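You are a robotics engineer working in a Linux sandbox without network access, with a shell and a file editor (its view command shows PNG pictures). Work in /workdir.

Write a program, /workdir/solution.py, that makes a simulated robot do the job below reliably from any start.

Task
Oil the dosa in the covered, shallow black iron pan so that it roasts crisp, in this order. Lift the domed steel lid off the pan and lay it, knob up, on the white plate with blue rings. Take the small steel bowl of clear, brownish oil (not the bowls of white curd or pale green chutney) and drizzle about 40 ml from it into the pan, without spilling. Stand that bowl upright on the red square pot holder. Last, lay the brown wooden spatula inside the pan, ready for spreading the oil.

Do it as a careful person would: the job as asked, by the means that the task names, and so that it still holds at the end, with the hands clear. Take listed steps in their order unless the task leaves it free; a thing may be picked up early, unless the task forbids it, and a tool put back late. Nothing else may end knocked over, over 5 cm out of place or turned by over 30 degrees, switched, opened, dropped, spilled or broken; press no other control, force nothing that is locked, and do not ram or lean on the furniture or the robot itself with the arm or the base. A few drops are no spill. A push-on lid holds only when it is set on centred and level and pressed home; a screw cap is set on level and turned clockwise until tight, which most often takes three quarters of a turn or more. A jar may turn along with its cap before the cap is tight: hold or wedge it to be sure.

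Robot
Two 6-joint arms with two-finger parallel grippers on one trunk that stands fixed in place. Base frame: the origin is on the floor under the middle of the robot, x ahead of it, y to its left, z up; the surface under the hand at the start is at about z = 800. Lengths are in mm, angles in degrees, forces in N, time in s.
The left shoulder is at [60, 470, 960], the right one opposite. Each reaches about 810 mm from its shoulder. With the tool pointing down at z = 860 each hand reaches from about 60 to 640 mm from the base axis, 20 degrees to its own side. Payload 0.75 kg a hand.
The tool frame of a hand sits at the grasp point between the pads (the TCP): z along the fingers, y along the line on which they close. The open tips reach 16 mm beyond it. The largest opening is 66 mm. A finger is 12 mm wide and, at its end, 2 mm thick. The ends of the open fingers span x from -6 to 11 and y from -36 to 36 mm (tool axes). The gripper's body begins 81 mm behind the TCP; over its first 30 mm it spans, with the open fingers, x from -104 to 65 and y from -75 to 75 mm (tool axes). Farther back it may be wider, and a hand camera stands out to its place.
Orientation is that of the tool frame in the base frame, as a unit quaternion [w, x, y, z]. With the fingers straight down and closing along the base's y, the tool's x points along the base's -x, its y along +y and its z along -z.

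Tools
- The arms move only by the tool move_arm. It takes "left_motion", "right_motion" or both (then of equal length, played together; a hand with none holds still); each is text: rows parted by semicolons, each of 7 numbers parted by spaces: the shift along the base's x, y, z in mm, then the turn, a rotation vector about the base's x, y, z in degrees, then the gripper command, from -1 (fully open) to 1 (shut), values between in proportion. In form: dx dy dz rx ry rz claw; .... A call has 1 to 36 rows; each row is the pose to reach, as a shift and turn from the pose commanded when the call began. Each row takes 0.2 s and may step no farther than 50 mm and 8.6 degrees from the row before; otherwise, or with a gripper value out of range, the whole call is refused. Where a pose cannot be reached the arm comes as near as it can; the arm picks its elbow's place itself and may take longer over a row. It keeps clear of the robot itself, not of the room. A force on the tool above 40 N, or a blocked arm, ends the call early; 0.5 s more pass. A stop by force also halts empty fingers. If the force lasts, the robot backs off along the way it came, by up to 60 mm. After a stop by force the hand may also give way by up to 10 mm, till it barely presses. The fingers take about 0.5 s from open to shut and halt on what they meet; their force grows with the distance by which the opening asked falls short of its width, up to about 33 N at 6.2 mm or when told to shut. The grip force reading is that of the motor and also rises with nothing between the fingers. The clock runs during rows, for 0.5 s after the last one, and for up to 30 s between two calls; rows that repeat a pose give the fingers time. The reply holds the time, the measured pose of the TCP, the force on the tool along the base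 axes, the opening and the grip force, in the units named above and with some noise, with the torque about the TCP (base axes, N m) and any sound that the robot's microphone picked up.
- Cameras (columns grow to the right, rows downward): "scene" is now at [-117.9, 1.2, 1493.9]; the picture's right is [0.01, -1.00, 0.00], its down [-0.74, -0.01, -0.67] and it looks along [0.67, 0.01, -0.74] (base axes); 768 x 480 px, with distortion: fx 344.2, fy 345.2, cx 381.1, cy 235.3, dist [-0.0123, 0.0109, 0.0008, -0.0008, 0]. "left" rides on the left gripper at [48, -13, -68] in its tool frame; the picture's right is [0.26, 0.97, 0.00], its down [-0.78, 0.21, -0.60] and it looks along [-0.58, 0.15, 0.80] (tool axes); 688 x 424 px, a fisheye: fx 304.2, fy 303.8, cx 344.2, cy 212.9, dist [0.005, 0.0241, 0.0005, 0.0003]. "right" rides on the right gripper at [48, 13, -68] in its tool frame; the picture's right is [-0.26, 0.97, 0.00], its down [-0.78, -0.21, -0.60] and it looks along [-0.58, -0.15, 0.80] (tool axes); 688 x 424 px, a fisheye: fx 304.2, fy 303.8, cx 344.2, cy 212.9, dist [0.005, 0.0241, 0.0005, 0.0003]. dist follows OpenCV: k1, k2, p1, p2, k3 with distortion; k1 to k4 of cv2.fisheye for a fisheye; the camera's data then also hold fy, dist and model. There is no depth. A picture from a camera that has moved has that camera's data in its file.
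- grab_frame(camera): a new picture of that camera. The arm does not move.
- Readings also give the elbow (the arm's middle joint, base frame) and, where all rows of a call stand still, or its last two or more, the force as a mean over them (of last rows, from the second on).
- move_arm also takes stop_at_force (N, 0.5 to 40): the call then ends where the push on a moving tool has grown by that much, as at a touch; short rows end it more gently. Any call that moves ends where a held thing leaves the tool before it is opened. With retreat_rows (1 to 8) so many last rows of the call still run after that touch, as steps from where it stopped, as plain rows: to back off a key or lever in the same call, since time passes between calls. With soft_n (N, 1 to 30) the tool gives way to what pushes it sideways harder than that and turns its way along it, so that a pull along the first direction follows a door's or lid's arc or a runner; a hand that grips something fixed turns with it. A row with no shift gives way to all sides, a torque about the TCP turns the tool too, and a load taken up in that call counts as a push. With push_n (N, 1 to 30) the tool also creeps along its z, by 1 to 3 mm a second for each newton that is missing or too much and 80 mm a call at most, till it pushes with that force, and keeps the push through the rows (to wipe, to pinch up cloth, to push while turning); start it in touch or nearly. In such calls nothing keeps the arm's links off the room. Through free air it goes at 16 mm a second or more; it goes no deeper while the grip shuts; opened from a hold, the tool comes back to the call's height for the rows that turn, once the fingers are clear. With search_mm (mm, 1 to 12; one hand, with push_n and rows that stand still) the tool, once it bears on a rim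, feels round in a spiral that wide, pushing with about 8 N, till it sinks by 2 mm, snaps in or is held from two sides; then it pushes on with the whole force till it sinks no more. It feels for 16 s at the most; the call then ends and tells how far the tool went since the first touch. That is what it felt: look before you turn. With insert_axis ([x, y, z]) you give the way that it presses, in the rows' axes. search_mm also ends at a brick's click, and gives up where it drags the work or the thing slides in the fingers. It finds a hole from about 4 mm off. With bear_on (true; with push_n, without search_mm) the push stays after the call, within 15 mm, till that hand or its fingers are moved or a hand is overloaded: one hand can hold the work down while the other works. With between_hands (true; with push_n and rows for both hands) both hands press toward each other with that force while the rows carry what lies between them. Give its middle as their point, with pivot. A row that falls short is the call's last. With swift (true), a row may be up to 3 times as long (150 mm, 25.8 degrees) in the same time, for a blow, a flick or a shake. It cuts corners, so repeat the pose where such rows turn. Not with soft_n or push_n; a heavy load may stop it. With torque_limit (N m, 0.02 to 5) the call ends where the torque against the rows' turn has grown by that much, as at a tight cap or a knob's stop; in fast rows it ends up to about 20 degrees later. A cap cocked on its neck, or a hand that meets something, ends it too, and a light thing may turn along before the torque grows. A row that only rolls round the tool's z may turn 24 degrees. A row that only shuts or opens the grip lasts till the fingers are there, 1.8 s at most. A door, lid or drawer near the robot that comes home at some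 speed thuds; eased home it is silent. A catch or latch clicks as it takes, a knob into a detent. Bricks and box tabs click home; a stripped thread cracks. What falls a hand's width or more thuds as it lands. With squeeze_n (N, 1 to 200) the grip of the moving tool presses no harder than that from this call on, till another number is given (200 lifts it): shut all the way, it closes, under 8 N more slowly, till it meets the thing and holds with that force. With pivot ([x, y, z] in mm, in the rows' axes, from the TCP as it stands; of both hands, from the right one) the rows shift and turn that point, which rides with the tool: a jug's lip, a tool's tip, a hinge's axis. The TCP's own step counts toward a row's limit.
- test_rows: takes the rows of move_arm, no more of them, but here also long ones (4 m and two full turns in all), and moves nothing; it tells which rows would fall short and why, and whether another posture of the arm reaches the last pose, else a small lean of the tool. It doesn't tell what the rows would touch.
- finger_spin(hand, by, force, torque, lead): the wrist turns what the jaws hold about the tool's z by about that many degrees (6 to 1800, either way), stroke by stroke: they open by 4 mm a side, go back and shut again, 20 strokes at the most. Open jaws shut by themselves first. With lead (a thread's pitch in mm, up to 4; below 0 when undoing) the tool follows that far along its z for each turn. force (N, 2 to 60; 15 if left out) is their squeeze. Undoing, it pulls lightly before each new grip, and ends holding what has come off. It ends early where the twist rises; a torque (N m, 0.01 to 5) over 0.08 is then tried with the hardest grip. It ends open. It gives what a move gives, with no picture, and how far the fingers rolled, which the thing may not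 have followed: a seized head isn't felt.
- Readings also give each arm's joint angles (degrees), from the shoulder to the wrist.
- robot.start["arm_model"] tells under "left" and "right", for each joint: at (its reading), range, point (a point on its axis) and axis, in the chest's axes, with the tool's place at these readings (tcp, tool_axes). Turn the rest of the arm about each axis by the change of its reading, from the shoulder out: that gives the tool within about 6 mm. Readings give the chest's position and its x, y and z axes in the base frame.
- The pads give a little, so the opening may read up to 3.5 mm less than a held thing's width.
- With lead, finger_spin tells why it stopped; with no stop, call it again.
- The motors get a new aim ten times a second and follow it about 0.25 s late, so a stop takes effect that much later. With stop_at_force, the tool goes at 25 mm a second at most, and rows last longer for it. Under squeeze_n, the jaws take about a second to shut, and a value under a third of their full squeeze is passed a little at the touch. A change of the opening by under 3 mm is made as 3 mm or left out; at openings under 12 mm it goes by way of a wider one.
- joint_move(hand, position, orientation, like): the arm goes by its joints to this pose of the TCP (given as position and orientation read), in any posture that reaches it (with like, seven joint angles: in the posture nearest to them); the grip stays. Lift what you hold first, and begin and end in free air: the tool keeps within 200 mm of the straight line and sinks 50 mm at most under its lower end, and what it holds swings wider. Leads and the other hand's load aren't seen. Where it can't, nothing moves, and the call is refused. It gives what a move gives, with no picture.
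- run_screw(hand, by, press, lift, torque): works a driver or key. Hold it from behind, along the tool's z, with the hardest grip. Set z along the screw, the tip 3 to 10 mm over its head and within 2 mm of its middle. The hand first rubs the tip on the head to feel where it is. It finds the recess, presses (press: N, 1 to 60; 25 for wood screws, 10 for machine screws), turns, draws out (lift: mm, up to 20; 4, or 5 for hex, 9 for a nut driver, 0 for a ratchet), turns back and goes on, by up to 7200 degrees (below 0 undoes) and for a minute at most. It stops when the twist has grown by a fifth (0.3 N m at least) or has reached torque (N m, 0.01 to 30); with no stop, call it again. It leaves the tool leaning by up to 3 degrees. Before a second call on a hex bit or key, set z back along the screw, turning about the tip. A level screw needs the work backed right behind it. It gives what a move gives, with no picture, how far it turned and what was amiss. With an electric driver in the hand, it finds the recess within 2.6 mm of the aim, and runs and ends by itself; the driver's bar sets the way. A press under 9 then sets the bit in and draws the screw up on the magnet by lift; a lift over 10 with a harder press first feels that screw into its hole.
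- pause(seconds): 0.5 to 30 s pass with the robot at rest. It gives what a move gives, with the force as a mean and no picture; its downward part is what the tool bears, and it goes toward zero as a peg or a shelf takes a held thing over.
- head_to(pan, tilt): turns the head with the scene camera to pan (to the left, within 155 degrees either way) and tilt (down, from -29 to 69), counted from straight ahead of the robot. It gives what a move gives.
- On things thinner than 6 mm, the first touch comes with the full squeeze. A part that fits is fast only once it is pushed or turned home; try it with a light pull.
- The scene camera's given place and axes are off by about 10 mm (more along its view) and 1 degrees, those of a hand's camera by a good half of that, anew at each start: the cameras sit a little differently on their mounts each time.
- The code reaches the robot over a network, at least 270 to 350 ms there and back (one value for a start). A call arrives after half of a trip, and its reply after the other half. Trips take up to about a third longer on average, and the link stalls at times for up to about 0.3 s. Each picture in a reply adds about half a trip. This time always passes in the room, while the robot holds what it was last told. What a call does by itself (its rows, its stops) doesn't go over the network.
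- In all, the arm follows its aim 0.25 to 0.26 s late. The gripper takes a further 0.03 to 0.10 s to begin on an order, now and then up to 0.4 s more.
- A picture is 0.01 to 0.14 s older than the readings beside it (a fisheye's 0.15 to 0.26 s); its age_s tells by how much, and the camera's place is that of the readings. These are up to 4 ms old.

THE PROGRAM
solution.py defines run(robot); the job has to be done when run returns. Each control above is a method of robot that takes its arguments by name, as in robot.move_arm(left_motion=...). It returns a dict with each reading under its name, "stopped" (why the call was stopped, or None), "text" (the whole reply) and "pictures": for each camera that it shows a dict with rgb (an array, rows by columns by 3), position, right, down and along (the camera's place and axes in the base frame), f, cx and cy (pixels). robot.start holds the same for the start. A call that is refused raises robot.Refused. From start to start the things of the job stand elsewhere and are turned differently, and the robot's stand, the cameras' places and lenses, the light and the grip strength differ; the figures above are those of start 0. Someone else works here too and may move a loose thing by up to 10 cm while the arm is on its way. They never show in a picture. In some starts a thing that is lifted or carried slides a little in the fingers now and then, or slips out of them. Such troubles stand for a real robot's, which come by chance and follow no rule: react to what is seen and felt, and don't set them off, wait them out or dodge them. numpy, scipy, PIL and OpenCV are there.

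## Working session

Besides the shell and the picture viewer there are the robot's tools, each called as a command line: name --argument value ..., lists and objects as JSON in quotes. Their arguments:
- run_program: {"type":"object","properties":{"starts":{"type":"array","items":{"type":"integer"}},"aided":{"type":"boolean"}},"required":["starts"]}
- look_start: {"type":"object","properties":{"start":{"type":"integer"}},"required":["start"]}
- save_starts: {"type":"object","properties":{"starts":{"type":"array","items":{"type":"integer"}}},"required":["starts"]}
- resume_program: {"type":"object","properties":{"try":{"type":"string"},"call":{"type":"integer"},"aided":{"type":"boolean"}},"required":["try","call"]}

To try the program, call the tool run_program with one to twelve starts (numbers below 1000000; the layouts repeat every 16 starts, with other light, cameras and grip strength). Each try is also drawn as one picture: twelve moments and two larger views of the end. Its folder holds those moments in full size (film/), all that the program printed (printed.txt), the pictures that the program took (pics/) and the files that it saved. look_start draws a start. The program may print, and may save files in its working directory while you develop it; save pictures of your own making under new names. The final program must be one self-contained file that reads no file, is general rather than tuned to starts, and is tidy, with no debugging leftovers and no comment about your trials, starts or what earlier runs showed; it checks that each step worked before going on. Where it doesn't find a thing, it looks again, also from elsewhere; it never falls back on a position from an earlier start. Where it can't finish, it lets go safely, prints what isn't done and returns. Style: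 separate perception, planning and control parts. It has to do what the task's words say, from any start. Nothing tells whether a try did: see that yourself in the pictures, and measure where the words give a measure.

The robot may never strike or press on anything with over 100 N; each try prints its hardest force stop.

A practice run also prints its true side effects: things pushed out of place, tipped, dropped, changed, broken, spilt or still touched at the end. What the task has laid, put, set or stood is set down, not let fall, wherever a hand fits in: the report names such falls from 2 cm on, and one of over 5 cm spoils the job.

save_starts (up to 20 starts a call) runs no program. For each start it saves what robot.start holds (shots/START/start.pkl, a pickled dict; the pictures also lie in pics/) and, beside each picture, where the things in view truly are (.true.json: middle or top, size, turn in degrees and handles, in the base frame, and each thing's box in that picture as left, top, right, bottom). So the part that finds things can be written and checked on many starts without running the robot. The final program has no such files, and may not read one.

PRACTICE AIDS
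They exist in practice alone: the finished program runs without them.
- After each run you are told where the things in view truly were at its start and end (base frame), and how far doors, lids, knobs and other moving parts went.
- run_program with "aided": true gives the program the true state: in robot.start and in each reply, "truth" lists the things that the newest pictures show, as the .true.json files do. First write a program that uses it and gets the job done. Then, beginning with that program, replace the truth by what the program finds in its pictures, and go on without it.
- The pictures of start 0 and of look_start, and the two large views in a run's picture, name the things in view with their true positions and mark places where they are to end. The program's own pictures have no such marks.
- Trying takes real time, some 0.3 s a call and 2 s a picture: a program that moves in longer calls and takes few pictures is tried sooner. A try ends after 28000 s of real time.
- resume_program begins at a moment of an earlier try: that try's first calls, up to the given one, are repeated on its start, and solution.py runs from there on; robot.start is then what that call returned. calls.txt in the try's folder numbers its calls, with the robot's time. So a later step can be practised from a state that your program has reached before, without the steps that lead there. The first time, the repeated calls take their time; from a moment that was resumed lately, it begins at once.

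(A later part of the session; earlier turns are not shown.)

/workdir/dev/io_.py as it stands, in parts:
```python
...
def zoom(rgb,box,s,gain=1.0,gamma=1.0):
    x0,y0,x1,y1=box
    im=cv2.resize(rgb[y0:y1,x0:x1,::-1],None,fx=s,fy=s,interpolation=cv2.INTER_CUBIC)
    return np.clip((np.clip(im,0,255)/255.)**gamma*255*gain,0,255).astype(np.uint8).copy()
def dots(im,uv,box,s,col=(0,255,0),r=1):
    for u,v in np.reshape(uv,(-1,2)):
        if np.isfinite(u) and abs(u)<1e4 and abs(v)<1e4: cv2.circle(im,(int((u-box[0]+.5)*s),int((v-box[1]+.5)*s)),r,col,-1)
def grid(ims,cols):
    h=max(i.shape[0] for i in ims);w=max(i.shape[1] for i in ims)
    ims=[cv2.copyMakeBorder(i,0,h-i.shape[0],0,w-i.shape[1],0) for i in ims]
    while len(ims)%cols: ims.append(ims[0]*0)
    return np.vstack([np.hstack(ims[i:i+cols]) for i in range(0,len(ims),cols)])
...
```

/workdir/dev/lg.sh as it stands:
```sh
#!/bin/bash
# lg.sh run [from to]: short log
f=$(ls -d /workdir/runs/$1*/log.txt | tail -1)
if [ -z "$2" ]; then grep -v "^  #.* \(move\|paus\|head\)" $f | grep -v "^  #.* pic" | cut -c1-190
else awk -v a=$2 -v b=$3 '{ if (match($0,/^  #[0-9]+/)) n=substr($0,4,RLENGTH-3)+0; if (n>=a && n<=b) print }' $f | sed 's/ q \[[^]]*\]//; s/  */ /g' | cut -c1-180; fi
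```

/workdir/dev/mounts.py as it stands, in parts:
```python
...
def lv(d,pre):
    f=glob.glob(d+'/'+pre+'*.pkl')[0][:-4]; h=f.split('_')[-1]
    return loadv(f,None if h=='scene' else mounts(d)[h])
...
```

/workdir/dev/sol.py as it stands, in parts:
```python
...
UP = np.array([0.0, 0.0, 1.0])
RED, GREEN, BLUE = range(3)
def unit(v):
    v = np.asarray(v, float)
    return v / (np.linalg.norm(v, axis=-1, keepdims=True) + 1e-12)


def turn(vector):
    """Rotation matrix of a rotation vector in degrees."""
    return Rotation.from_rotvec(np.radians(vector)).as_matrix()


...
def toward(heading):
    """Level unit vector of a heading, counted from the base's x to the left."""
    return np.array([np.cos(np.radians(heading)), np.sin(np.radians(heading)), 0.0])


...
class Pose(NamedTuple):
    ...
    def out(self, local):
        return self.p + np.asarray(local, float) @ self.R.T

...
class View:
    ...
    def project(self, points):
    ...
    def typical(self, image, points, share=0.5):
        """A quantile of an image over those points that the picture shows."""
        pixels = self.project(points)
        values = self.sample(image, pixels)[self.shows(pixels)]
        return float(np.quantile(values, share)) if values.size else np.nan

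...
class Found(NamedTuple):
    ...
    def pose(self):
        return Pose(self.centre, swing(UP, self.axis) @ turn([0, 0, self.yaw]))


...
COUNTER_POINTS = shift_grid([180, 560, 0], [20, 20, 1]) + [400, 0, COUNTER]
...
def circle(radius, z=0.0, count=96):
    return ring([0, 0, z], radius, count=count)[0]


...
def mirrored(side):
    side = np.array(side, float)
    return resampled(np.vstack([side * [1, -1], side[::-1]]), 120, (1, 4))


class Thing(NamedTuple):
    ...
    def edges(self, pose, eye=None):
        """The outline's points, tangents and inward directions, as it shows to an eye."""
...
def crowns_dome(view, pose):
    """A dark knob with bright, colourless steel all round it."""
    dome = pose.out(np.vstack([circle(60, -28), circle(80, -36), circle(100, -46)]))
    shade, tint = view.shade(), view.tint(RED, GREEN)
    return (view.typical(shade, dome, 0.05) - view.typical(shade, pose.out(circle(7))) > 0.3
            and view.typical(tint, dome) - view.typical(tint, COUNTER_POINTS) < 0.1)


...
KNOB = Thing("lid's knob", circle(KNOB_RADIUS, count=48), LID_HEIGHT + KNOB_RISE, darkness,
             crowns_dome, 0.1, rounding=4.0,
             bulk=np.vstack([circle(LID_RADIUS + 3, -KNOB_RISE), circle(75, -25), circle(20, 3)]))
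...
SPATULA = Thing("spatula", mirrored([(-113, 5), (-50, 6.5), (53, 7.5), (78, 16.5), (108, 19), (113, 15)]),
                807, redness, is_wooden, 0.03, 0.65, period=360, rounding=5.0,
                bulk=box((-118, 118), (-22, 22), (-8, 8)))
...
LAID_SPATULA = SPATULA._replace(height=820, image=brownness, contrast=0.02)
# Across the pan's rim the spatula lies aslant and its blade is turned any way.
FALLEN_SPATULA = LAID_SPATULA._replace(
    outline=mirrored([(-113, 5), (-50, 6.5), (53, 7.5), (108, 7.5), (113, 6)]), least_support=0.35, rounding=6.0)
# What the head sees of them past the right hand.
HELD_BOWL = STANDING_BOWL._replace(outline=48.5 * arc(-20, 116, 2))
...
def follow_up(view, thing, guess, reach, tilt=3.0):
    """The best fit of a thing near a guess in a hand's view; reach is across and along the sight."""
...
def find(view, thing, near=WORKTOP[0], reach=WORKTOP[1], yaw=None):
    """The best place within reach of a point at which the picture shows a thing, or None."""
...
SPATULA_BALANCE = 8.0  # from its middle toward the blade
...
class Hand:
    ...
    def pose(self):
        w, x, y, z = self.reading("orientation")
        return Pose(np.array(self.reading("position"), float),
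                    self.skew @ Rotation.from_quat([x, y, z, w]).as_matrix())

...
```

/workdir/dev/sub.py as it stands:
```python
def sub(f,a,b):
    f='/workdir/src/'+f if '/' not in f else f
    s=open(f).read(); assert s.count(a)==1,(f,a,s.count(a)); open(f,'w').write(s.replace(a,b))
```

View /workdir/runs/023_start33/v028_scene.png

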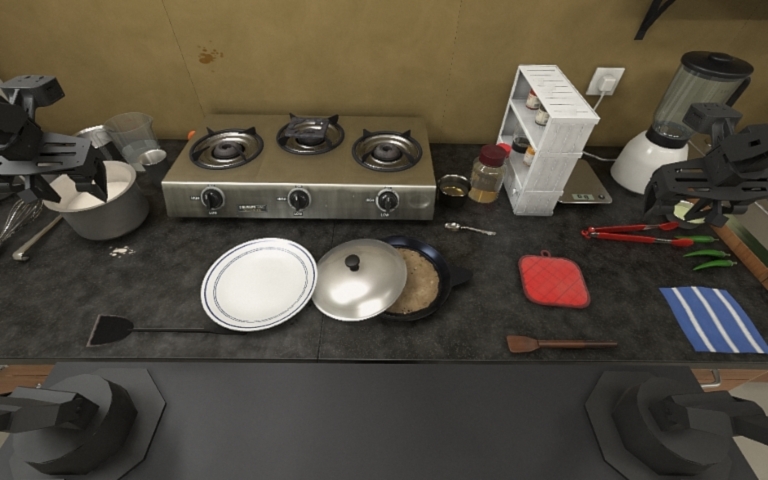

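```bash
cd /workdir && cat dev/mont.py dev/crop.py dev/io_.py dev/mounts.py; ls runs/023_start34 | grep png | tr '\n' ' '; dev/lg.sh 023_start33 20 48
```

```text
import sys,cv2,numpy as np,glob,os
# mont.py out cols scale dir names...
out,cols,sc,d=sys.argv[1],int(sys.argv[2]),float(sys.argv[3]),sys.argv[4]
ims=[]
for n in sys.argv[5:]:
    for f in sorted(glob.glob(os.path.join(d,n+'*.png'))):
        im=cv2.imread(f)
        im=cv2.resize(im,(int(688*sc),int(424*sc)),interpolation=cv2.INTER_AREA if sc<1 else cv2.INTER_CUBIC)
        cv2.putText(im,os.path.basename(f)[:-4],(3,14),0,0.5,(0,255,255),1)
        ims.append(im)
while len(ims)%cols: ims.append(ims[0]*0)
cv2.imwrite(out,np.vstack([np.hstack(ims[i:i+cols]) for i in range(0,len(ims),cols)]))
import sys,cv2,numpy as np,glob,os
# crop.py cols scale x0 y0 x1 y1 files...
cols,sc=int(sys.argv[1]),float(sys.argv[2]); x0,y0,x1,y1=map(int,sys.argv[3:7]); ims=[]
for f in sys.argv[7:]:
    im=cv2.resize(cv2.imread(f)[y0:y1,x0:x1],None,fx=sc,fy=sc,interpolation=cv2.INTER_CUBIC)
    cv2.putText(im,f.split('/')[-2][-9:]+' '+os.path.basename(f)[:4],(3,14),0,0.5,(0,255,255),1); ims.append(im)
while len(ims)%cols: ims.append(ims[0]*0)
cv2.imwrite('/tmp/m.png',np.vstack([np.hstack(ims[i:i+cols]) for i in range(0,len(ims),cols)]))
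import sys,json,pickle,glob,os; sys.path.insert(0,'/workdir/dev')
import numpy as np,cv2
np.set_printoptions(precision=1,suppress=True,linewidth=200)
def loadp(path):
    p=json.load(open(path+'.json')); p['rgb']=cv2.imread(path+'.png')[...,::-1].copy(); return p
def zoom(rgb,box,s,gain=1.0,gamma=1.0):
    x0,y0,x1,y1=box
    im=cv2.resize(rgb[y0:y1,x0:x1,::-1],None,fx=s,fy=s,interpolation=cv2.INTER_CUBIC)
    return np.clip((np.clip(im,0,255)/255.)**gamma*255*gain,0,255).astype(np.uint8).copy()
def dots(im,uv,box,s,col=(0,255,0),r=1):
    for u,v in np.reshape(uv,(-1,2)):
        if np.isfinite(u) and abs(u)<1e4 and abs(v)<1e4: cv2.circle(im,(int((u-box[0]+.5)*s),int((v-box[1]+.5)*s)),r,col,-1)
def grid(ims,cols):
    h=max(i.shape[0] for i in ims);w=max(i.shape[1] for i in ims)
    ims=[cv2.copyMakeBorder(i,0,h-i.shape[0],0,w-i.shape[1],0) for i in ims]
    while len(ims)%cols: ims.append(ims[0]*0)
    return np.vstack([np.hstack(ims[i:i+cols]) for i in range(0,len(ims),cols)])
def loadv(path,mount=None):
    """a view saved by the dev wrapper"""
    import sol
    path=glob.glob(path+'*.pkl')[0][:-4]
    p,rd,truth=pickle.load(open(path+'.pkl','rb')); p['rgb']=cv2.imread(path+'.png')[...,::-1].copy()
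    v=sol.View(p); h=path.split('_')[-1]; v.rd=rd; v.truth={o['name']:o for o in truth or []}; v.name=os.path.basename(path)
    if h!='scene': hand_view(v,h,mount,rd[h+'_grip_width'])
    return v
def hand_view(v,h,mount,w):
    import sol
    v.tool=v.pose.then(sol.STATED_MOUNT[h].inverse())
    if mount is not None:
        v.pose=v.tool.then(mount); v.hidden=sol.finger_mask(v,mount,w)
    return v
from io_ import *
import sol
def mounts(d):
    f=d+'/mounts.pkl'
    if not os.path.exists(f):
        out={}
        for h in ('left','right'):
            fits=[]
            for p in sorted(glob.glob(d+f'/v*_{h}.pkl'))[:1]:
                fits.append(sol.measure_mount(loadv(p[:-4]),h,66))
            m=max(fits,key=lambda f:f[1])[0]; out[h]=(m.p,m.R)
        pickle.dump(out,open(f,'wb'))
    return {h:sol.Pose(*m) for h,m in pickle.load(open(f,'rb')).items()}
def lv(d,pre):
    f=glob.glob(d+'/'+pre+'*.pkl')[0][:-4]; h=f.split('_')[-1]
    return loadv(f,None if h=='scene' else mounts(d)[h])
class _R:
    def __init__(s,start): s.start=start
def body_at(v):
    st=pickle.load(open('/workdir/shots/0/start.pkl','rb'))
    b=sol.Body(_R(st)); b.readings.update(v.rd); return b
def show_hidden(v):
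    im=v.rgb.copy(); c,_=cv2.findContours(v.hidden.astype(np.uint8),cv2.RETR_LIST,cv2.CHAIN_APPROX_NONE)
    cv2.drawContours(im,c,-1,(0,255,0),1); return im
film.png v004_left.png v008_right.png v010_scene.png v011_scene.png v013_left.png v015_left.png v016_scene.png v028_scene.png v029_scene.png v031_left.png v033_left.png v045_scene.png v046_scene.png v048_left.png v050_left.png v061_scene.png v062_scene.png v064_left.png v066_left.png v075_scene.png v083_scene.png v084_scene.png v085_scene.png v086_scene.png v087_scene.png v089_right.png v092_right.png v094_right.png v097_scene.png v098_scene.png v100_right.png v103_right.png v105_right.png v132_scene.png v133_scene.png v137_right.png v139_scene.png v140_scene.png v142_right.png v144_scene.png v145_scene.png v147_right.png v149_scene.png v150_scene.png v152_right.png v154_scene.png v155_scene.png v157_right.png  #20 move l 4 t 48.2 [403.3, -43.7, 911.2] hd -56.1 lean 16.2 yz -2.7 F [21.2, -29.4, 0.3] w 30.6 33.1 
 #21 move l 5 t 50.1 [397.9, 3.6, 908.5] hd -55.7 lean 15.5 yz -3.3 F [16.6, -22.4, -2.9] w 30.9 32.2 
 #22 move l 3 t 51.6 [399.1, 26.0, 908.3] hd -56.4 lean 15.7 yz -3.0 F [16.4, -20.3, -2.6] w 30.9 32.9 
DROP lid's knob [399.1 26. 909.7]
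 #23 move l 3 t 53.3 [399.7, 25.4, 913.3] hd -56.2 lean 16.4 yz -3.0 F [14.1, -18.2, 0.8] w 38.8 0.0 
 #24 move l 3 t 54.9 [400.4, 26.0, 913.7] hd -56.4 lean 16.4 yz -2.7 F [6.4, -9.2, -4.0] w 0.0 26.0 
TROUBLE test drop of lid's knob
 #25 move l 10 t 57.9 [402.5, 22.4, 962.6] hd -56.6 lean 16.5 yz -2.8 F [1.7, -2.1, -6.9] w 0.0 25.5 
 #26 move l 19 t 62.6 [305.9, 457.4, 1136.7] hd 0.2 lean 18.6 yz -1.1 F [3.9, -1.9, -7.3] w 66.0 0.1 
 #27 pic scene ('steel pan', [394.0, 53.0, 852.0], 10) ('wooden sp', [234.0, -386.0, 807.0], 0)
followed plate <[373.6 276.8 823. ] tilt [-0.2 -0.3] sup 0.99 yaw 0>
 #28 pic scene ('steel pan', [394.0, 53.0, 852.0], 10) ('wooden sp', [234.0, -386.0, 807.0], 0)
 #29 head r 1 t 70.1 [300.7, -459.7, 1120.6] hd -0.2 lean 20.5 yz 0.3 F [-1.3, 0.4, -0.4] w 66.0 0.0 
 #30 pic scene ('steel pan', [394.0, 53.0, 852.0], 10) ('wooden sp', [234.0, -386.0, 807.0], 0)
 #31 head r 1 t 76.5 [300.8, -459.7, 1120.5] hd -0.2 lean 20.5 yz 0.3 F [-0.8, -0.5, -0.1] w 66.0 0.0 
 #32 pic scene ('steel pan', [394.0, 53.0, 852.0], 10) ('wooden sp', [234.0, -386.0, 807.0], 0)
located lid's knob <[ 578.9 -154.5 880.5] tilt [-0. 0.] sup 0.55 yaw 0>
 #33 move l 24 t 86.8 [544.0, -116.5, 979.9] hd -50.3 lean 63.6 yz -3.0 F [-21.3, 25.0, -1.5] w 66.0 0.2 
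 #34 pic left ('steel pan', [394.0, 53.0, 852.0], 10) ('wooden sp', [234.0, -386.0, 807.0], 0)
sighted lid None
 #35 move l 9 t 89.5 [557.6, -125.6, 970.7] hd -50.4 lean 63.5 yz -2.9 F [-7.6, 8.2, 2.0] w 66.0 0.1 
 #36 move l 8 t 90.6 [557.8, -125.6, 971.0] hd -50.3 lean 63.7 yz -2.8 F [-5.8, 6.4, 1.8] w 66.0 0.0 
 #37 pic left ('steel pan', [394.0, 53.0, 852.0], 10) ('wooden sp', [234.0, -386.0, 807.0], 0)
homing lid's knob <[ 625. -174.6 893. ] tilt [-0.2 0.2] sup 0.61 yaw 0>
 #38 move l 20 t 93.3 [559.6, -125.4, 967.7] hd -50.0 lean 63.8 yz -2.8 F [-2.5, 2.5, 5.4] w 66.0 0.1 
 #39 move l 19 t 94.9 [561.3, -124.3, 962.1] hd -49.9 lean 63.6 yz -2.8 F [-8.4, 8.0, 2.7] w 66.0 0.0 
 #40 move l 19 t 96.1 [562.1, -123.5, 950.2] hd -49.5 lean 63.0 yz -2.9 F [3.9, -5.5, 1.1] w 66.0 0.0 
 #41 move l 17 t 97.7 [563.5, -125.0, 958.9] hd -49.6 lean 64.2 yz -3.0 F [-1.5, -0.2, 3.9] w 66.0 0.0 
 #42 move l 3 t 99.7 [563.4, -125.0, 957.5] hd -49.9 lean 64.1 yz -2.9 F [-0.7, 0.2, 4.2] w 0.0 25.6 
 #43 move l 3 t 101.6 [564.2, -124.3, 956.4] hd -49.4 lean 63.9 yz -2.8 F [-0.6, -0.6, 2.3] w 66.0 0.1 
TROUBLE the fingers missed the lid's knob
 #44 move l 25 t 103.1 [559.3, -113.0, 931.0] hd -48.1 lean 60.6 yz -3.3 F [-20.1, 24.8, -0.7] w 66.0 0.1 stopped in row 3 (left hand): the force on the tool passed its limit a sto
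 #45 move l 25 t 109.0 [301.1, 456.3, 1127.4] hd -0.3 lean 18.2 yz -1.7 F [3.4, -2.2, -7.2] w 66.0 0.1 stops so far: 1, the hardest at 40 N
 #46 pic scene ('steel pan', [394.0, 53.0, 852.0], 10) ('wooden sp', [234.0, -386.0, 807.0], 0)
followed plate <[367.8 274.3 823. ] tilt [-0. -0.2] sup 0.99 yaw 0>
 #47 pic scene ('steel pan', [394.0, 53.0, 852.0], 10) ('wooden sp', [234.0, -386.0, 807.0], 0)
 #48 head r 1 t 116.6 [301.3, -459.8, 1120.3] hd -0.2 lean 20.4 yz 0.3 F [-1.2, -0.3, 0.1] w 66.0 0.1 stops so far: 1, the hardest at 40 N
```

```bash
cd /workdir && dev/lg.sh 023_start33 192 260 | grep pic | cut -c1-120; dev/lg.sh 023_start34 130 143 | grep pic | cut -c1-120; ls runs/023_start33/v19* runs/023_start33/v2* | grep png | tr '\n' ' '
```

```text
 #200 pic scene ('steel pan', [406.0, 79.0, 850.0], 9) ('wooden sp', [391.0, -109.0, 824.0], 8)
 #201 pic scene ('steel pan', [406.0, 79.0, 850.0], 9) ('wooden sp', [391.0, -109.0, 824.0], 8)
 #205 pic right ('steel pan', [406.0, 79.0, 850.0], 9) ('wooden sp', [391.0, -109.0, 824.0], 8)
 #207 pic right ('steel pan', [406.0, 79.0, 850.0], 9) ('wooden sp', [391.0, -109.0, 824.0], 8)
 #209 pic right ('steel pan', [406.0, 79.0, 850.0], 9) ('wooden sp', [391.0, -109.0, 824.0], 8)
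 #212 pic scene ('steel pan', [406.0, 79.0, 850.0], 9) ('wooden sp', [391.0, -109.0, 824.0], 8)
 #213 pic scene ('steel pan', [406.0, 79.0, 850.0], 9) ('wooden sp', [391.0, -109.0, 824.0], 8)
 #215 pic scene ('steel pan', [406.0, 79.0, 850.0], 9) ('wooden sp', [391.0, -109.0, 824.0], 8)
 #217 pic scene ('steel pan', [406.0, 79.0, 850.0], 9) ('wooden sp', [391.0, -109.0, 824.0], 8)
 #219 pic scene ('steel pan', [406.0, 79.0, 850.0], 9) ('wooden sp', [391.0, -109.0, 824.0], 8)
 #221 pic right ('steel pan', [406.0, 79.0, 850.0], 9) ('wooden sp', [391.0, -109.0, 824.0], 8)
 #223 pic right ('steel pan', [406.0, 79.0, 850.0], 9) ('wooden sp', [391.0, -109.0, 824.0], 8)
 #225 pic right ('steel pan', [406.0, 79.0, 850.0], 9) ('wooden sp', [391.0, -109.0, 824.0], 8)
 #227 pic scene ('steel pan', [406.0, 79.0, 850.0], 9) ('wooden sp', [391.0, -109.0, 824.0], 8)
 #228 pic scene ('steel pan', [406.0, 79.0, 850.0], 9) ('wooden sp', [391.0, -109.0, 824.0], 8)
 #230 pic scene ('steel pan', [406.0, 79.0, 850.0], 9) ('wooden sp', [391.0, -109.0, 824.0], 8)
 #232 pic scene ('steel pan', [406.0, 79.0, 850.0], 9) ('wooden sp', [391.0, -109.0, 824.0], 8)
 #234 pic scene ('steel pan', [406.0, 79.0, 850.0], 9) ('wooden sp', [391.0, -109.0, 824.0], 8)
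 #236 pic right ('steel pan', [406.0, 79.0, 850.0], 9) ('wooden sp', [391.0, -109.0, 824.0], 8)
 #238 pic right ('steel pan', [406.0, 79.0, 850.0], 9) ('wooden sp', [391.0, -109.0, 824.0], 8)
 #240 pic right ('steel pan', [406.0, 79.0, 850.0], 9) ('wooden sp', [391.0, -109.0, 824.0], 8)
 #243 pic left ('steel pan', [406.0, 79.0, 850.0], 9) ('wooden sp', [391.0, -109.0, 824.0], 8)
 #245 pic left ('steel pan', [406.0, 79.0, 850.0], 9) ('wooden sp', [391.0, -109.0, 824.0], 8)
 #247 pic left ('steel pan', [406.0, 79.0, 850.0], 9) ('wooden sp', [391.0, -109.0, 824.0], 8)
 #249 pic scene ('steel pan', [406.0, 79.0, 850.0], 9) ('wooden sp', [391.0, -109.0, 824.0], 8)
 #250 pic scene ('steel pan', [406.0, 79.0, 850.0], 9) ('wooden sp', [391.0, -109.0, 824.0], 8)
 #252 pic scene ('steel pan', [406.0, 79.0, 850.0], 9) ('wooden sp', [391.0, -109.0, 824.0], 8)
 #254 pic scene ('steel pan', [406.0, 79.0, 850.0], 9) ('wooden sp', [391.0, -109.0, 824.0], 8)
 #256 pic scene ('steel pan', [406.0, 79.0, 850.0], 9) ('wooden sp', [391.0, -109.0, 824.0], 8)
 #258 pic right ('steel pan', [406.0, 79.0, 850.0], 9) ('wooden sp', [391.0, -109.0, 824.0], 8)
 #260 pic right ('steel pan', [406.0, 79.0, 850.0], 9) ('wooden sp', [391.0, -109.0, 824.0], 8)
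 #132 pic scene ('steel pan', [505.0, 409.0, 851.0], 3) ('wooden sp', [398.0, -198.0, 820.0], 9)
 #133 pic scene ('steel pan', [505.0, 409.0, 851.0], 3) ('wooden sp', [398.0, -198.0, 820.0], 9)
 #137 pic right ('steel pan', [505.0, 409.0, 851.0], 3) ('wooden sp', [398.0, -198.0, 820.0], 9)
 #139 pic scene ('steel pan', [505.0, 409.0, 851.0], 3) ('wooden sp', [398.0, -198.0, 820.0], 9)
 #140 pic scene ('steel pan', [505.0, 409.0, 851.0], 3) ('wooden sp', [398.0, -198.0, 820.0], 9)
 #142 pic right ('steel pan', [505.0, 409.0, 851.0], 3) ('wooden sp', [398.0, -198.0, 820.0], 9)
runs/023_start33/v200_scene.png runs/023_start33/v201_scene.png runs/023_start33/v205_right.png runs/023_start33/v207_right.png runs/023_start33/v209_right.png runs/023_start33/v212_scene.png runs/023_start33/v213_scene.png runs/023_start33/v215_scene.png runs/023_start33/v217_scene.png runs/023_start33/v219_scene.png runs/023_start33/v221_right.png runs/023_start33/v223_right.png runs/023_start33/v225_right.png runs/023_start33/v227_scene.png runs/023_start33/v228_scene.png runs/023_start33/v230_scene.png runs/023_start33/v232_scene.png runs/023_start33/v234_scene.png runs/023_start33/v236_right.png runs/023_start33/v238_right.png runs/023_start33/v240_right.png runs/023_start33/v243_left.png runs/023_start33/v245_left.png runs/023_start33/v247_left.png runs/023_start33/v249_scene.png runs/023_start33/v250_scene.png runs/023_start33/v252_scene.png runs/023_start33/v254_scene.png runs/023_start33/v256_scene.png runs/023_start33/v258_right.png runs/023_start33/v260_right.png runs/023_start33/v262_right.png ls: cannot access 'runs/023_start33/v19*': No such file or directory
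```

```bash
cd /workdir && python3 dev/crop.py 3 0.75 0 0 688 424 runs/023_start33/v205_right.png runs/023_start33/v209_right.png runs/023_start33/v201_scene.png runs/023_start34/v137_right.png runs/023_start34/v142_right.png runs/023_start34/v133_scene.png
```

```text
(no output)
```

View /tmp/m.png

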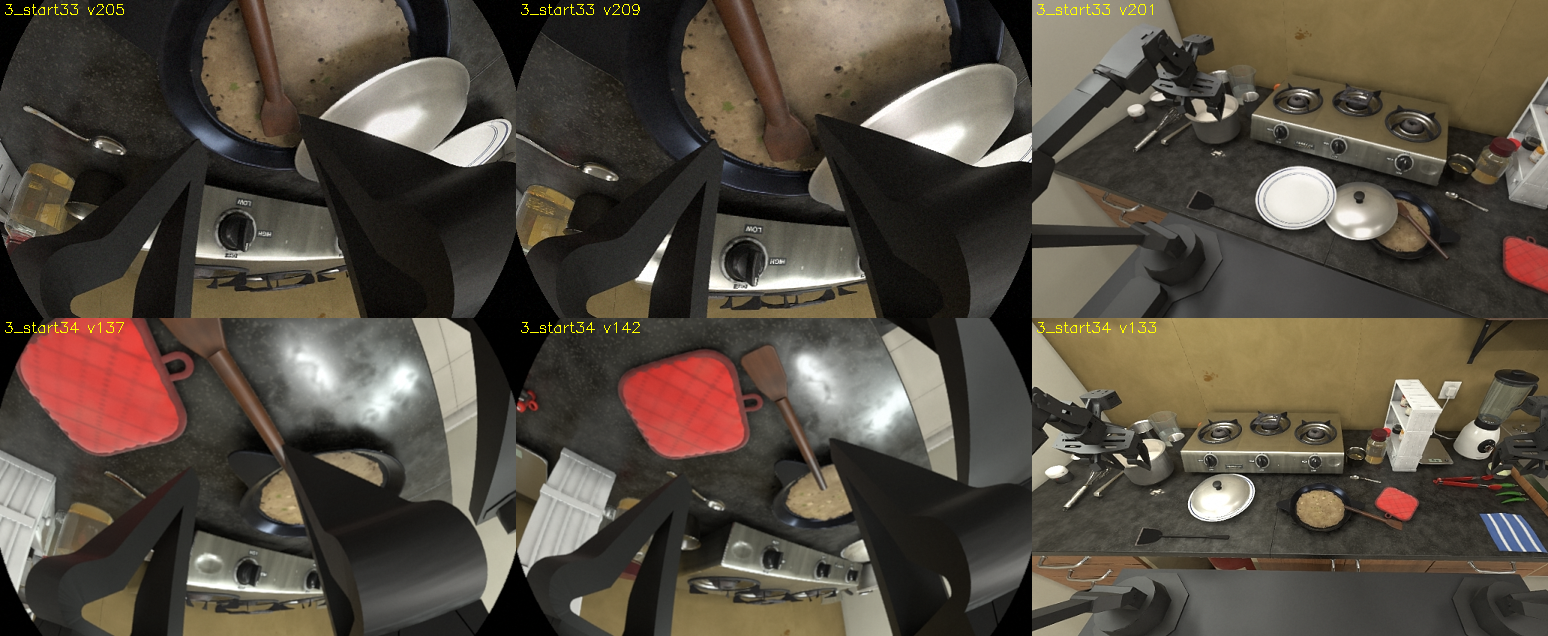

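```bash
cd /workdir
cat > dev/t70.py <<'E'
from mounts import *
from sol import *
import sol
def fm(x): return None if x is None else f'<{x.centre} tilt {x.axis[:2]*57.3} sup {x.support:.2f} yaw {x.yaw:.0f}>'
def crowns(view, pose):
    dome = pose.out(np.vstack([circle(50, -26), circle(70, -32)]))
    shade = view.shade()
    return view.typical(shade, dome, 0.05) - view.typical(shade, pose.out(circle(7))) > 0.3
K2=KNOB._replace(looks_right=crowns)
for d,names in (('023_start33',['v011','v028','v030','v032','v047','v201']),('023_start34',['v011','v029','v046','v062','v084'])):
    for n in names:
        v=lv('runs/'+d,n); t=v.truth['steel pan lid']
        near=np.array(t['centre'],float)+[10,-25,0]
        print(d,n,t['centre'],t['tilt'],fm(find(v,KNOB,near,(70,70))),fm(find(v,K2,near,(70,70))))
E
python3 -c "import sys; sys.path.insert(0,'dev'); exec(open('dev/t70.py').read())"; python3 dev/crop.py 3 4 300 220 430 330 runs/023_start33/v028_scene.png runs/023_start33/v011_scene.png runs/023_start34/v029_scene.png
```

```text
023_start33 v011 [400.0, -50.0, 852.0] 0 <[384.4 -41.9 880.5] tilt [-0.  0.] sup 0.81 yaw 0> <[384.4 -41.9 880.5] tilt [-0.  0.] sup 0.81 yaw 0>
023_start33 v028 [394.0, 53.0, 852.0] 10 None <[378.7  62.6 880.5] tilt [-0.  0.] sup 0.81 yaw 0>
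023_start33 v030 [394.0, 53.0, 852.0] 10 None <[384.3  62.7 880.5] tilt [-0.  0.] sup 0.81 yaw 0>
023_start33 v032 [394.0, 53.0, 852.0] 10 None <[373.6  62.1 880.5] tilt [-0.  0.] sup 0.81 yaw 0>
023_start33 v047 [394.0, 53.0, 852.0] 10 None <[373.6  62.1 880.5] tilt [-0.  0.] sup 0.81 yaw 0>
023_start33 v201 [406.0, 79.0, 850.0] 9 None <[384.3  87.  880.5] tilt [-0. -0.] sup 0.83 yaw 0>
023_start34 v011 [450.0, 0.0, 852.0] 0 <[454.7 -11.1 880.5] tilt [-0.  0.] sup 0.79 yaw 0> <[454.7 -11.1 880.5] tilt [-0.  0.] sup 0.79 yaw 0>
023_start34 v029 [459.0, 74.0, 857.0] 3 <[470.2  66.8 880.5] tilt [-0.  0.] sup 0.83 yaw 0> <[470.2  66.8 880.5] tilt [-0.  0.] sup 0.83 yaw 0>
023_start34 v046 [474.0, 183.0, 857.0] 1 <[487.3 177.6 880.5] tilt [-0. -0.] sup 0.83 yaw 0> <[487.7 177.7 880.5] tilt [-0. -0.] sup 0.81 yaw 0>
023_start34 v062 [488.0, 272.0, 857.0] 1 <[503.2 269.9 880.5] tilt [-0. -0.] sup 0.83 yaw 0> <[503.2 269.9 880.5] tilt [-0. -0.] sup 0.83 yaw 0>
023_start34 v084 [505.0, 409.0, 851.0] 3 <[517.5 406.7 880.5] tilt [-0. -0.] sup 0.84 yaw 0> <[517.5 406.7 880.5] tilt [-0. -0.] sup 0.84 yaw 0>
```

View /tmp/m.png

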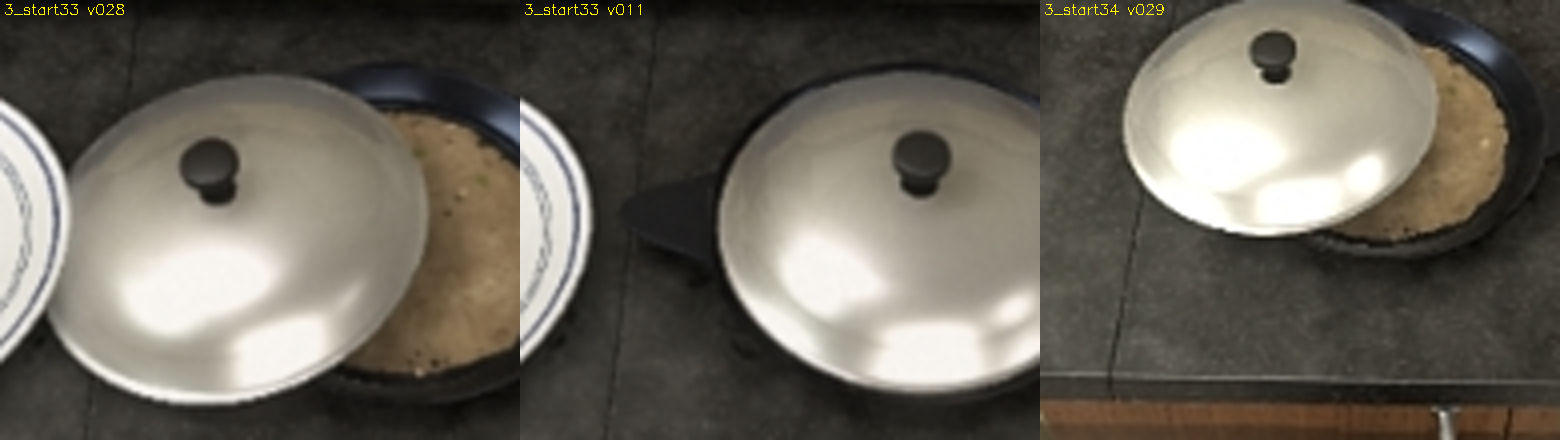

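```bash
cd /workdir && cat > /tmp/p1.py <<'E'
import sys; sys.path.insert(0,'dev')
from sub import sub
sub('2b_things.py','''    """A dark knob with bright, colourless steel all round it."""
    dome = pose.out(np.vstack([circle(60, -28), circle(80, -36), circle(100, -46)]))
    shade, tint = view.shade(), view.tint(RED, GREEN)
    return (view.typical(shade, dome, 0.05) - view.typical(shade, pose.out(circle(7))) > 0.3
            and view.typical(tint, dome) - view.typical(tint, COUNTER_POINTS) < 0.1)
''','''    """A dark knob with bright steel all round it."""
    dome, shade = pose.out(np.vstack([circle(50, -26), circle(70, -32)])), view.shade()
    return view.typical(shade, dome, 0.05) - view.typical(shade, pose.out(circle(7))) > 0.3
''')
sub('2b_things.py','''# Across the pan's rim the spatula lies aslant and its blade is turned any way.
FALLEN_SPATULA = LAID_SPATULA._replace(
    outline=mirrored([(-113, 5), (-50, 6.5), (53, 7.5), (108, 7.5), (113, 6)]), least_support=0.35, rounding=6.0)
''','''# Across the pan's rim the spatula's blade may be turned any way, so only its handle tells.
HANDLE = LAID_SPATULA._replace(outline=np.roll(SPATULA.outline, 60, 0)[32:-31], rounding=6.0,
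                               least_support=0.5)
''')
E
python3 /tmp/p1.py; sed -i 's/FALLEN_SPATULA/HANDLE/' src/5_job.py; dev/build.sh dev
cat > dev/t71.py <<'E'
from mounts import *
from sol import *
import sol
def fm(x): return None if x is None else f'<{x.centre} tilt {x.axis[:2]*57.3} sup {x.support:.2f} yaw {x.yaw:.0f}>'
print(HANDLE.outline[[0,1,len(HANDLE.outline)//2,-2,-1]], len(HANDLE.outline))
for d,names in (('023_start33',['v142','v201','v213']),('023_start34',['v133','v140'])):
    for n in names:
        v=lv('runs/'+d,n); t=v.truth['wooden spatula']
        near=np.array(t['centre'],float)+[10,-25,0]
        print(d,n,t['centre'],t['tilt'],t['yaw'])
        for th in (SPATULA,LAID_SPATULA,HANDLE):
            print('    ',fm(find(v,th,near,(70,70))))
print(sorted(glob.glob('runs/023_start33/v1[4-9]*.png')))
print(sorted(glob.glob('runs/020_start33/v*.png'))[-25:])
E
python3 -c "import sys; sys.path.insert(0,'dev'); exec(open('dev/t71.py').read())" | sed 's/runs\/02._start33\///g'
```

```text
[[   4.7    7.     0. ]
 [  -1.     7.     0. ]
 [-113.    -5.     0. ]
 [  39.    -7.4    0. ]
 [  44.6   -7.4    0. ]] 57
023_start33 v142 [307.0, -248.0, 818.0] 6 73.0
     <[ 298.1 -238.8  807. ] tilt [-0. -0.] sup 0.96 yaw 69>
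     <[ 292.2 -233.3  820. ] tilt [-0. -0.] sup 0.70 yaw 67>
     <[ 292.6 -230.7  820. ] tilt [0. 0.] sup 0.63 yaw 68>
023_start33 v201 [391.0, -109.0, 824.0] 8 44.0
     None
     None
     <[402.  -74.5 820. ] tilt [0. 0.] sup 0.71 yaw 45>
023_start33 v213 [391.0, -109.0, 824.0] 8 44.0
     None
     None
     <[396.4 -80.  820. ] tilt [0. 0.] sup 0.74 yaw 45>
023_start34 v133 [398.0, -198.0, 820.0] 9 -106.0
     <[ 409.4 -217.   807. ] tilt [ 0. -0.] sup 0.90 yaw 245>
     <[ 396.2 -210.5  820. ] tilt [-0. -0.] sup 0.66 yaw 246>
     <[ 399.1 -213.6  820. ] tilt [-0. -0.] sup 0.65 yaw 57>
023_start34 v140 [398.0, -198.0, 820.0] 9 -106.0
     <[ 409.6 -216.8  807. ] tilt [-0. -0.] sup 0.90 yaw 245>
     <[ 396.1 -210.4  820. ] tilt [ 0. -0.] sup 0.66 yaw 246>
     <[ 399.2 -213.5  820. ] tilt [-0. -0.] sup 0.67 yaw 57>
['v141_scene.png', 'v142_scene.png', 'v146_right.png', 'v148_right.png', 'v150_right.png', 'v167_scene.png', 'v168_scene.png', 'v172_right.png', 'v174_right.png', 'v176_right.png', 'v178_right.png', 'v181_right.png', 'v183_right.png']
['v170_scene.png', 'v172_scene.png', 'v174_right.png', 'v176_scene.png', 'v177_scene.png', 'v178_scene.png', 'v180_right.png', 'v182_scene.png', 'v183_scene.png', 'v184_scene.png', 'v186_scene.png', 'v188_right.png', 'v190_scene.png', 'v191_scene.png', 'v192_scene.png', 'v194_scene.png', 'v196_scene.png', 'v198_scene.png', 'v200_right.png', 'v202_right.png', 'v204_right.png', 'v206_scene.png', 'v207_scene.png', 'v208_scene.png', 'v210_right.png']
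```

```bash
cd /workdir && cat > dev/t72.py <<'E'
from mounts import *
from sol import *
import sol
def fm(x): return None if x is None else f'<{x.centre} tilt {x.axis[:2]*57.3} sup {x.support:.2f} yaw {x.yaw:.0f}>'
def at_rest(spatula, pan, eye):
    along, slopes = np.arange(-113.0, 114, 2), np.arange(-0.3, 0.3, 0.005)
    for _ in range(2):
        points = spatula.centre + np.outer(along, toward(spatula.yaw))
        ground = np.interp(np.hypot(*(points - pan)[:, :2].T), [96, 122, 126, 127], [806, 826, 826, 800])
        heights = np.max(ground + 7 - np.outer(slopes, along - SPATULA_BALANCE), 1)
        sight = spatula.centre - eye
        centre = spatula.centre + sight * (heights.min() - spatula.centre[2]) / sight[2]
        spatula = spatula._replace(centre=centre, axis=unit(UP - slopes[np.argmin(heights)] * toward(spatula.yaw)))
    return spatula
ims=[]
for d,head,hands,pan,off in (('023_start33','v142',['v146','v148','v150'],(382.5,-40.1,806),(18,-23,4)),('023_start33','v168',['v172','v174','v176','v178','v181','v183'],(382.5,-40.1,806),(18,-23,4)),('023_start33','v201',['v205','v207','v209'],(382.5,-40.1,806),(18,-23,4)),('023_start34','v133',['v137','v142'],(456,-10,806),(7,26,4)),('020_start33','v172',['v174','v180'],(382.5,-40.1,806),(18,-23,4))):
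    v=lv('runs/'+d,head); t=v.truth.get('wooden spatula') or dict(centre=[340,-160,820],tilt=0,yaw=60)
    near=np.array(t['centre'],float)+[-5,5,0]
    f=next(filter(None,(find(v,th,near,(70,70),t['yaw']-3) for th in (SPATULA,LAID_SPATULA,HANDLE))),None)
    print(d,head,t['centre'],t['tilt'],t['yaw'],fm(f))
    if not f: continue
    f=at_rest(f,np.array(pan),v.pose.p); print('   rest',fm(f))
    g=f._replace(centre=f.centre+off,thing=HANDLE)
    for n in hands:
        h=lv('runs/'+d,n); s=follow_up(h,HANDLE,g,(24,10),2); sh=(s.centre-g.centre)@turn([0,0,g.yaw])
        print('     ',n,fm(s),'along/across/up',sh)
        im=zoom(h.rgb,(0,0,688,424),0.55); dots(im,h.project(HANDLE.edges(s.pose,h.pose.p)[0]),(0,0),0.55); cv2.putText(im,n,(3,14),0,0.5,(0,255,255),1); ims.append(im)
cv2.imwrite('/tmp/m.png',grid(ims,4))
E
python3 -c "import sys; sys.path.insert(0,'dev'); exec(open('dev/t72.py').read())"
```

```text
023_start33 v142 [307.0, -248.0, 818.0] 6 73.0 <[ 298.1 -238.8  807. ] tilt [-0. -0.] sup 0.96 yaw 69>
   rest <[ 288.5 -232.6  822.7] tilt [-2.7 -6.9] sup 0.96 yaw 69>
      v146 <[ 303.9 -258.   819.5] tilt [-1.7 -5.1] sup 1.00 yaw 71> along/across/up [-3.2  1.5 -7.3]
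      v148 <[ 299.1 -280.4  813.2] tilt [-2.7 -6.7] sup 0.97 yaw 72> along/across/up [-25.8  -2.2 -13.5]
      v150 <[ 305.3 -261.7  819.8] tilt [-1.5 -4.4] sup 0.94 yaw 71> along/across/up [-6.1 -1.2 -6.9]
023_start33 v168 [354.0, -169.0, 833.0] 3 60.0 <[ 355.7 -165.2  807. ] tilt [-0. -0.] sup 0.86 yaw 58>
   rest <[ 338.3 -158.   832.1] tilt [5.4 8.6] sup 0.86 yaw 58>
      v172 <[ 358.3 -161.   833.1] tilt [4.3 7.2] sup 0.97 yaw 59> along/across/up [18.1  8.8 -3. ]
      v174 <[ 360.4 -156.7  834.2] tilt [5.1 8.2] sup 0.89 yaw 58> along/across/up [22.8  9.3 -1.9]
      v176 <[ 343.  -187.3  827.8] tilt [4.2 7.2] sup 0.98 yaw 58> along/across/up [-12.3   8.   -8.3]
      v178 <[ 343.5 -188.4  826.5] tilt [5.3 8.5] sup 0.98 yaw 58> along/across/up [-13.    7.   -9.6]
      v181 <[ 373.3 -141.7  834. ] tilt [4.7 8.2] sup 0.90 yaw 57> along/across/up [42.4  6.3 -2.1]
      v183 <[ 356.  -170.5  831.7] tilt [4.1 7.1] sup 0.87 yaw 57> along/across/up [ 8.8  5.8 -4.4]
023_start33 v201 [391.0, -109.0, 824.0] 8 44.0 <[392.7 -82.7 820. ] tilt [0. 0.] sup 0.70 yaw 47>
   rest <[390.1 -82.1 823.4] tilt [3.7 3.9] sup 0.70 yaw 47>
      v205 <[ 397.6 -100.6  827.4] tilt [5.4 5.3] sup 0.96 yaw 44> along/across/up [-3.9 10.8  0. ]
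      v207 <[ 384.4 -113.3  827.5] tilt [2.3 3.1] sup 1.00 yaw 44> along/across/up [-22.2  11.7   0.1]
      v209 <[403.2 -97.5 827.2] tilt [4.1 4.4] sup 0.85 yaw 44> along/across/up [ 2.2  8.8 -0.2]
023_start34 v133 [398.0, -198.0, 820.0] 9 -106.0 <[ 409.5 -217.1  807. ] tilt [ 0. -0.] sup 0.90 yaw -115>
   rest <[ 399.  -212.8  820.6] tilt [-3.1 -6.7] sup 0.90 yaw -115>
      v137 <[ 396.3 -184.1  836.5] tilt [-1.8 -4.9] sup 0.78 yaw -107> along/across/up [  1.7 -10.   11.9]
      v142 <[ 395.9 -190.3  810.2] tilt [-4.1 -8.1] sup 0.47 yaw -110> along/across/up [  7.5  -7.7 -14.4]
020_start33 v172 [340, -160, 820] 0 60 <[ 352.2 -182.7  807. ] tilt [0. 0.] sup 0.65 yaw 56>
   rest <[ 335.9 -176.3  830.9] tilt [-6.2 -9.1] sup 0.65 yaw 56>
      v174 <[ 358.8 -164.3  835.7] tilt [-4.5 -7.1] sup 0.58 yaw 62> along/across/up [31.7 15.6  0.9]
      v180 <[ 365.1 -154.6  826.8] tilt [-7.5 -9.8] sup 0.60 yaw 62> along/across/up [43.2 16.  -8. ]
```

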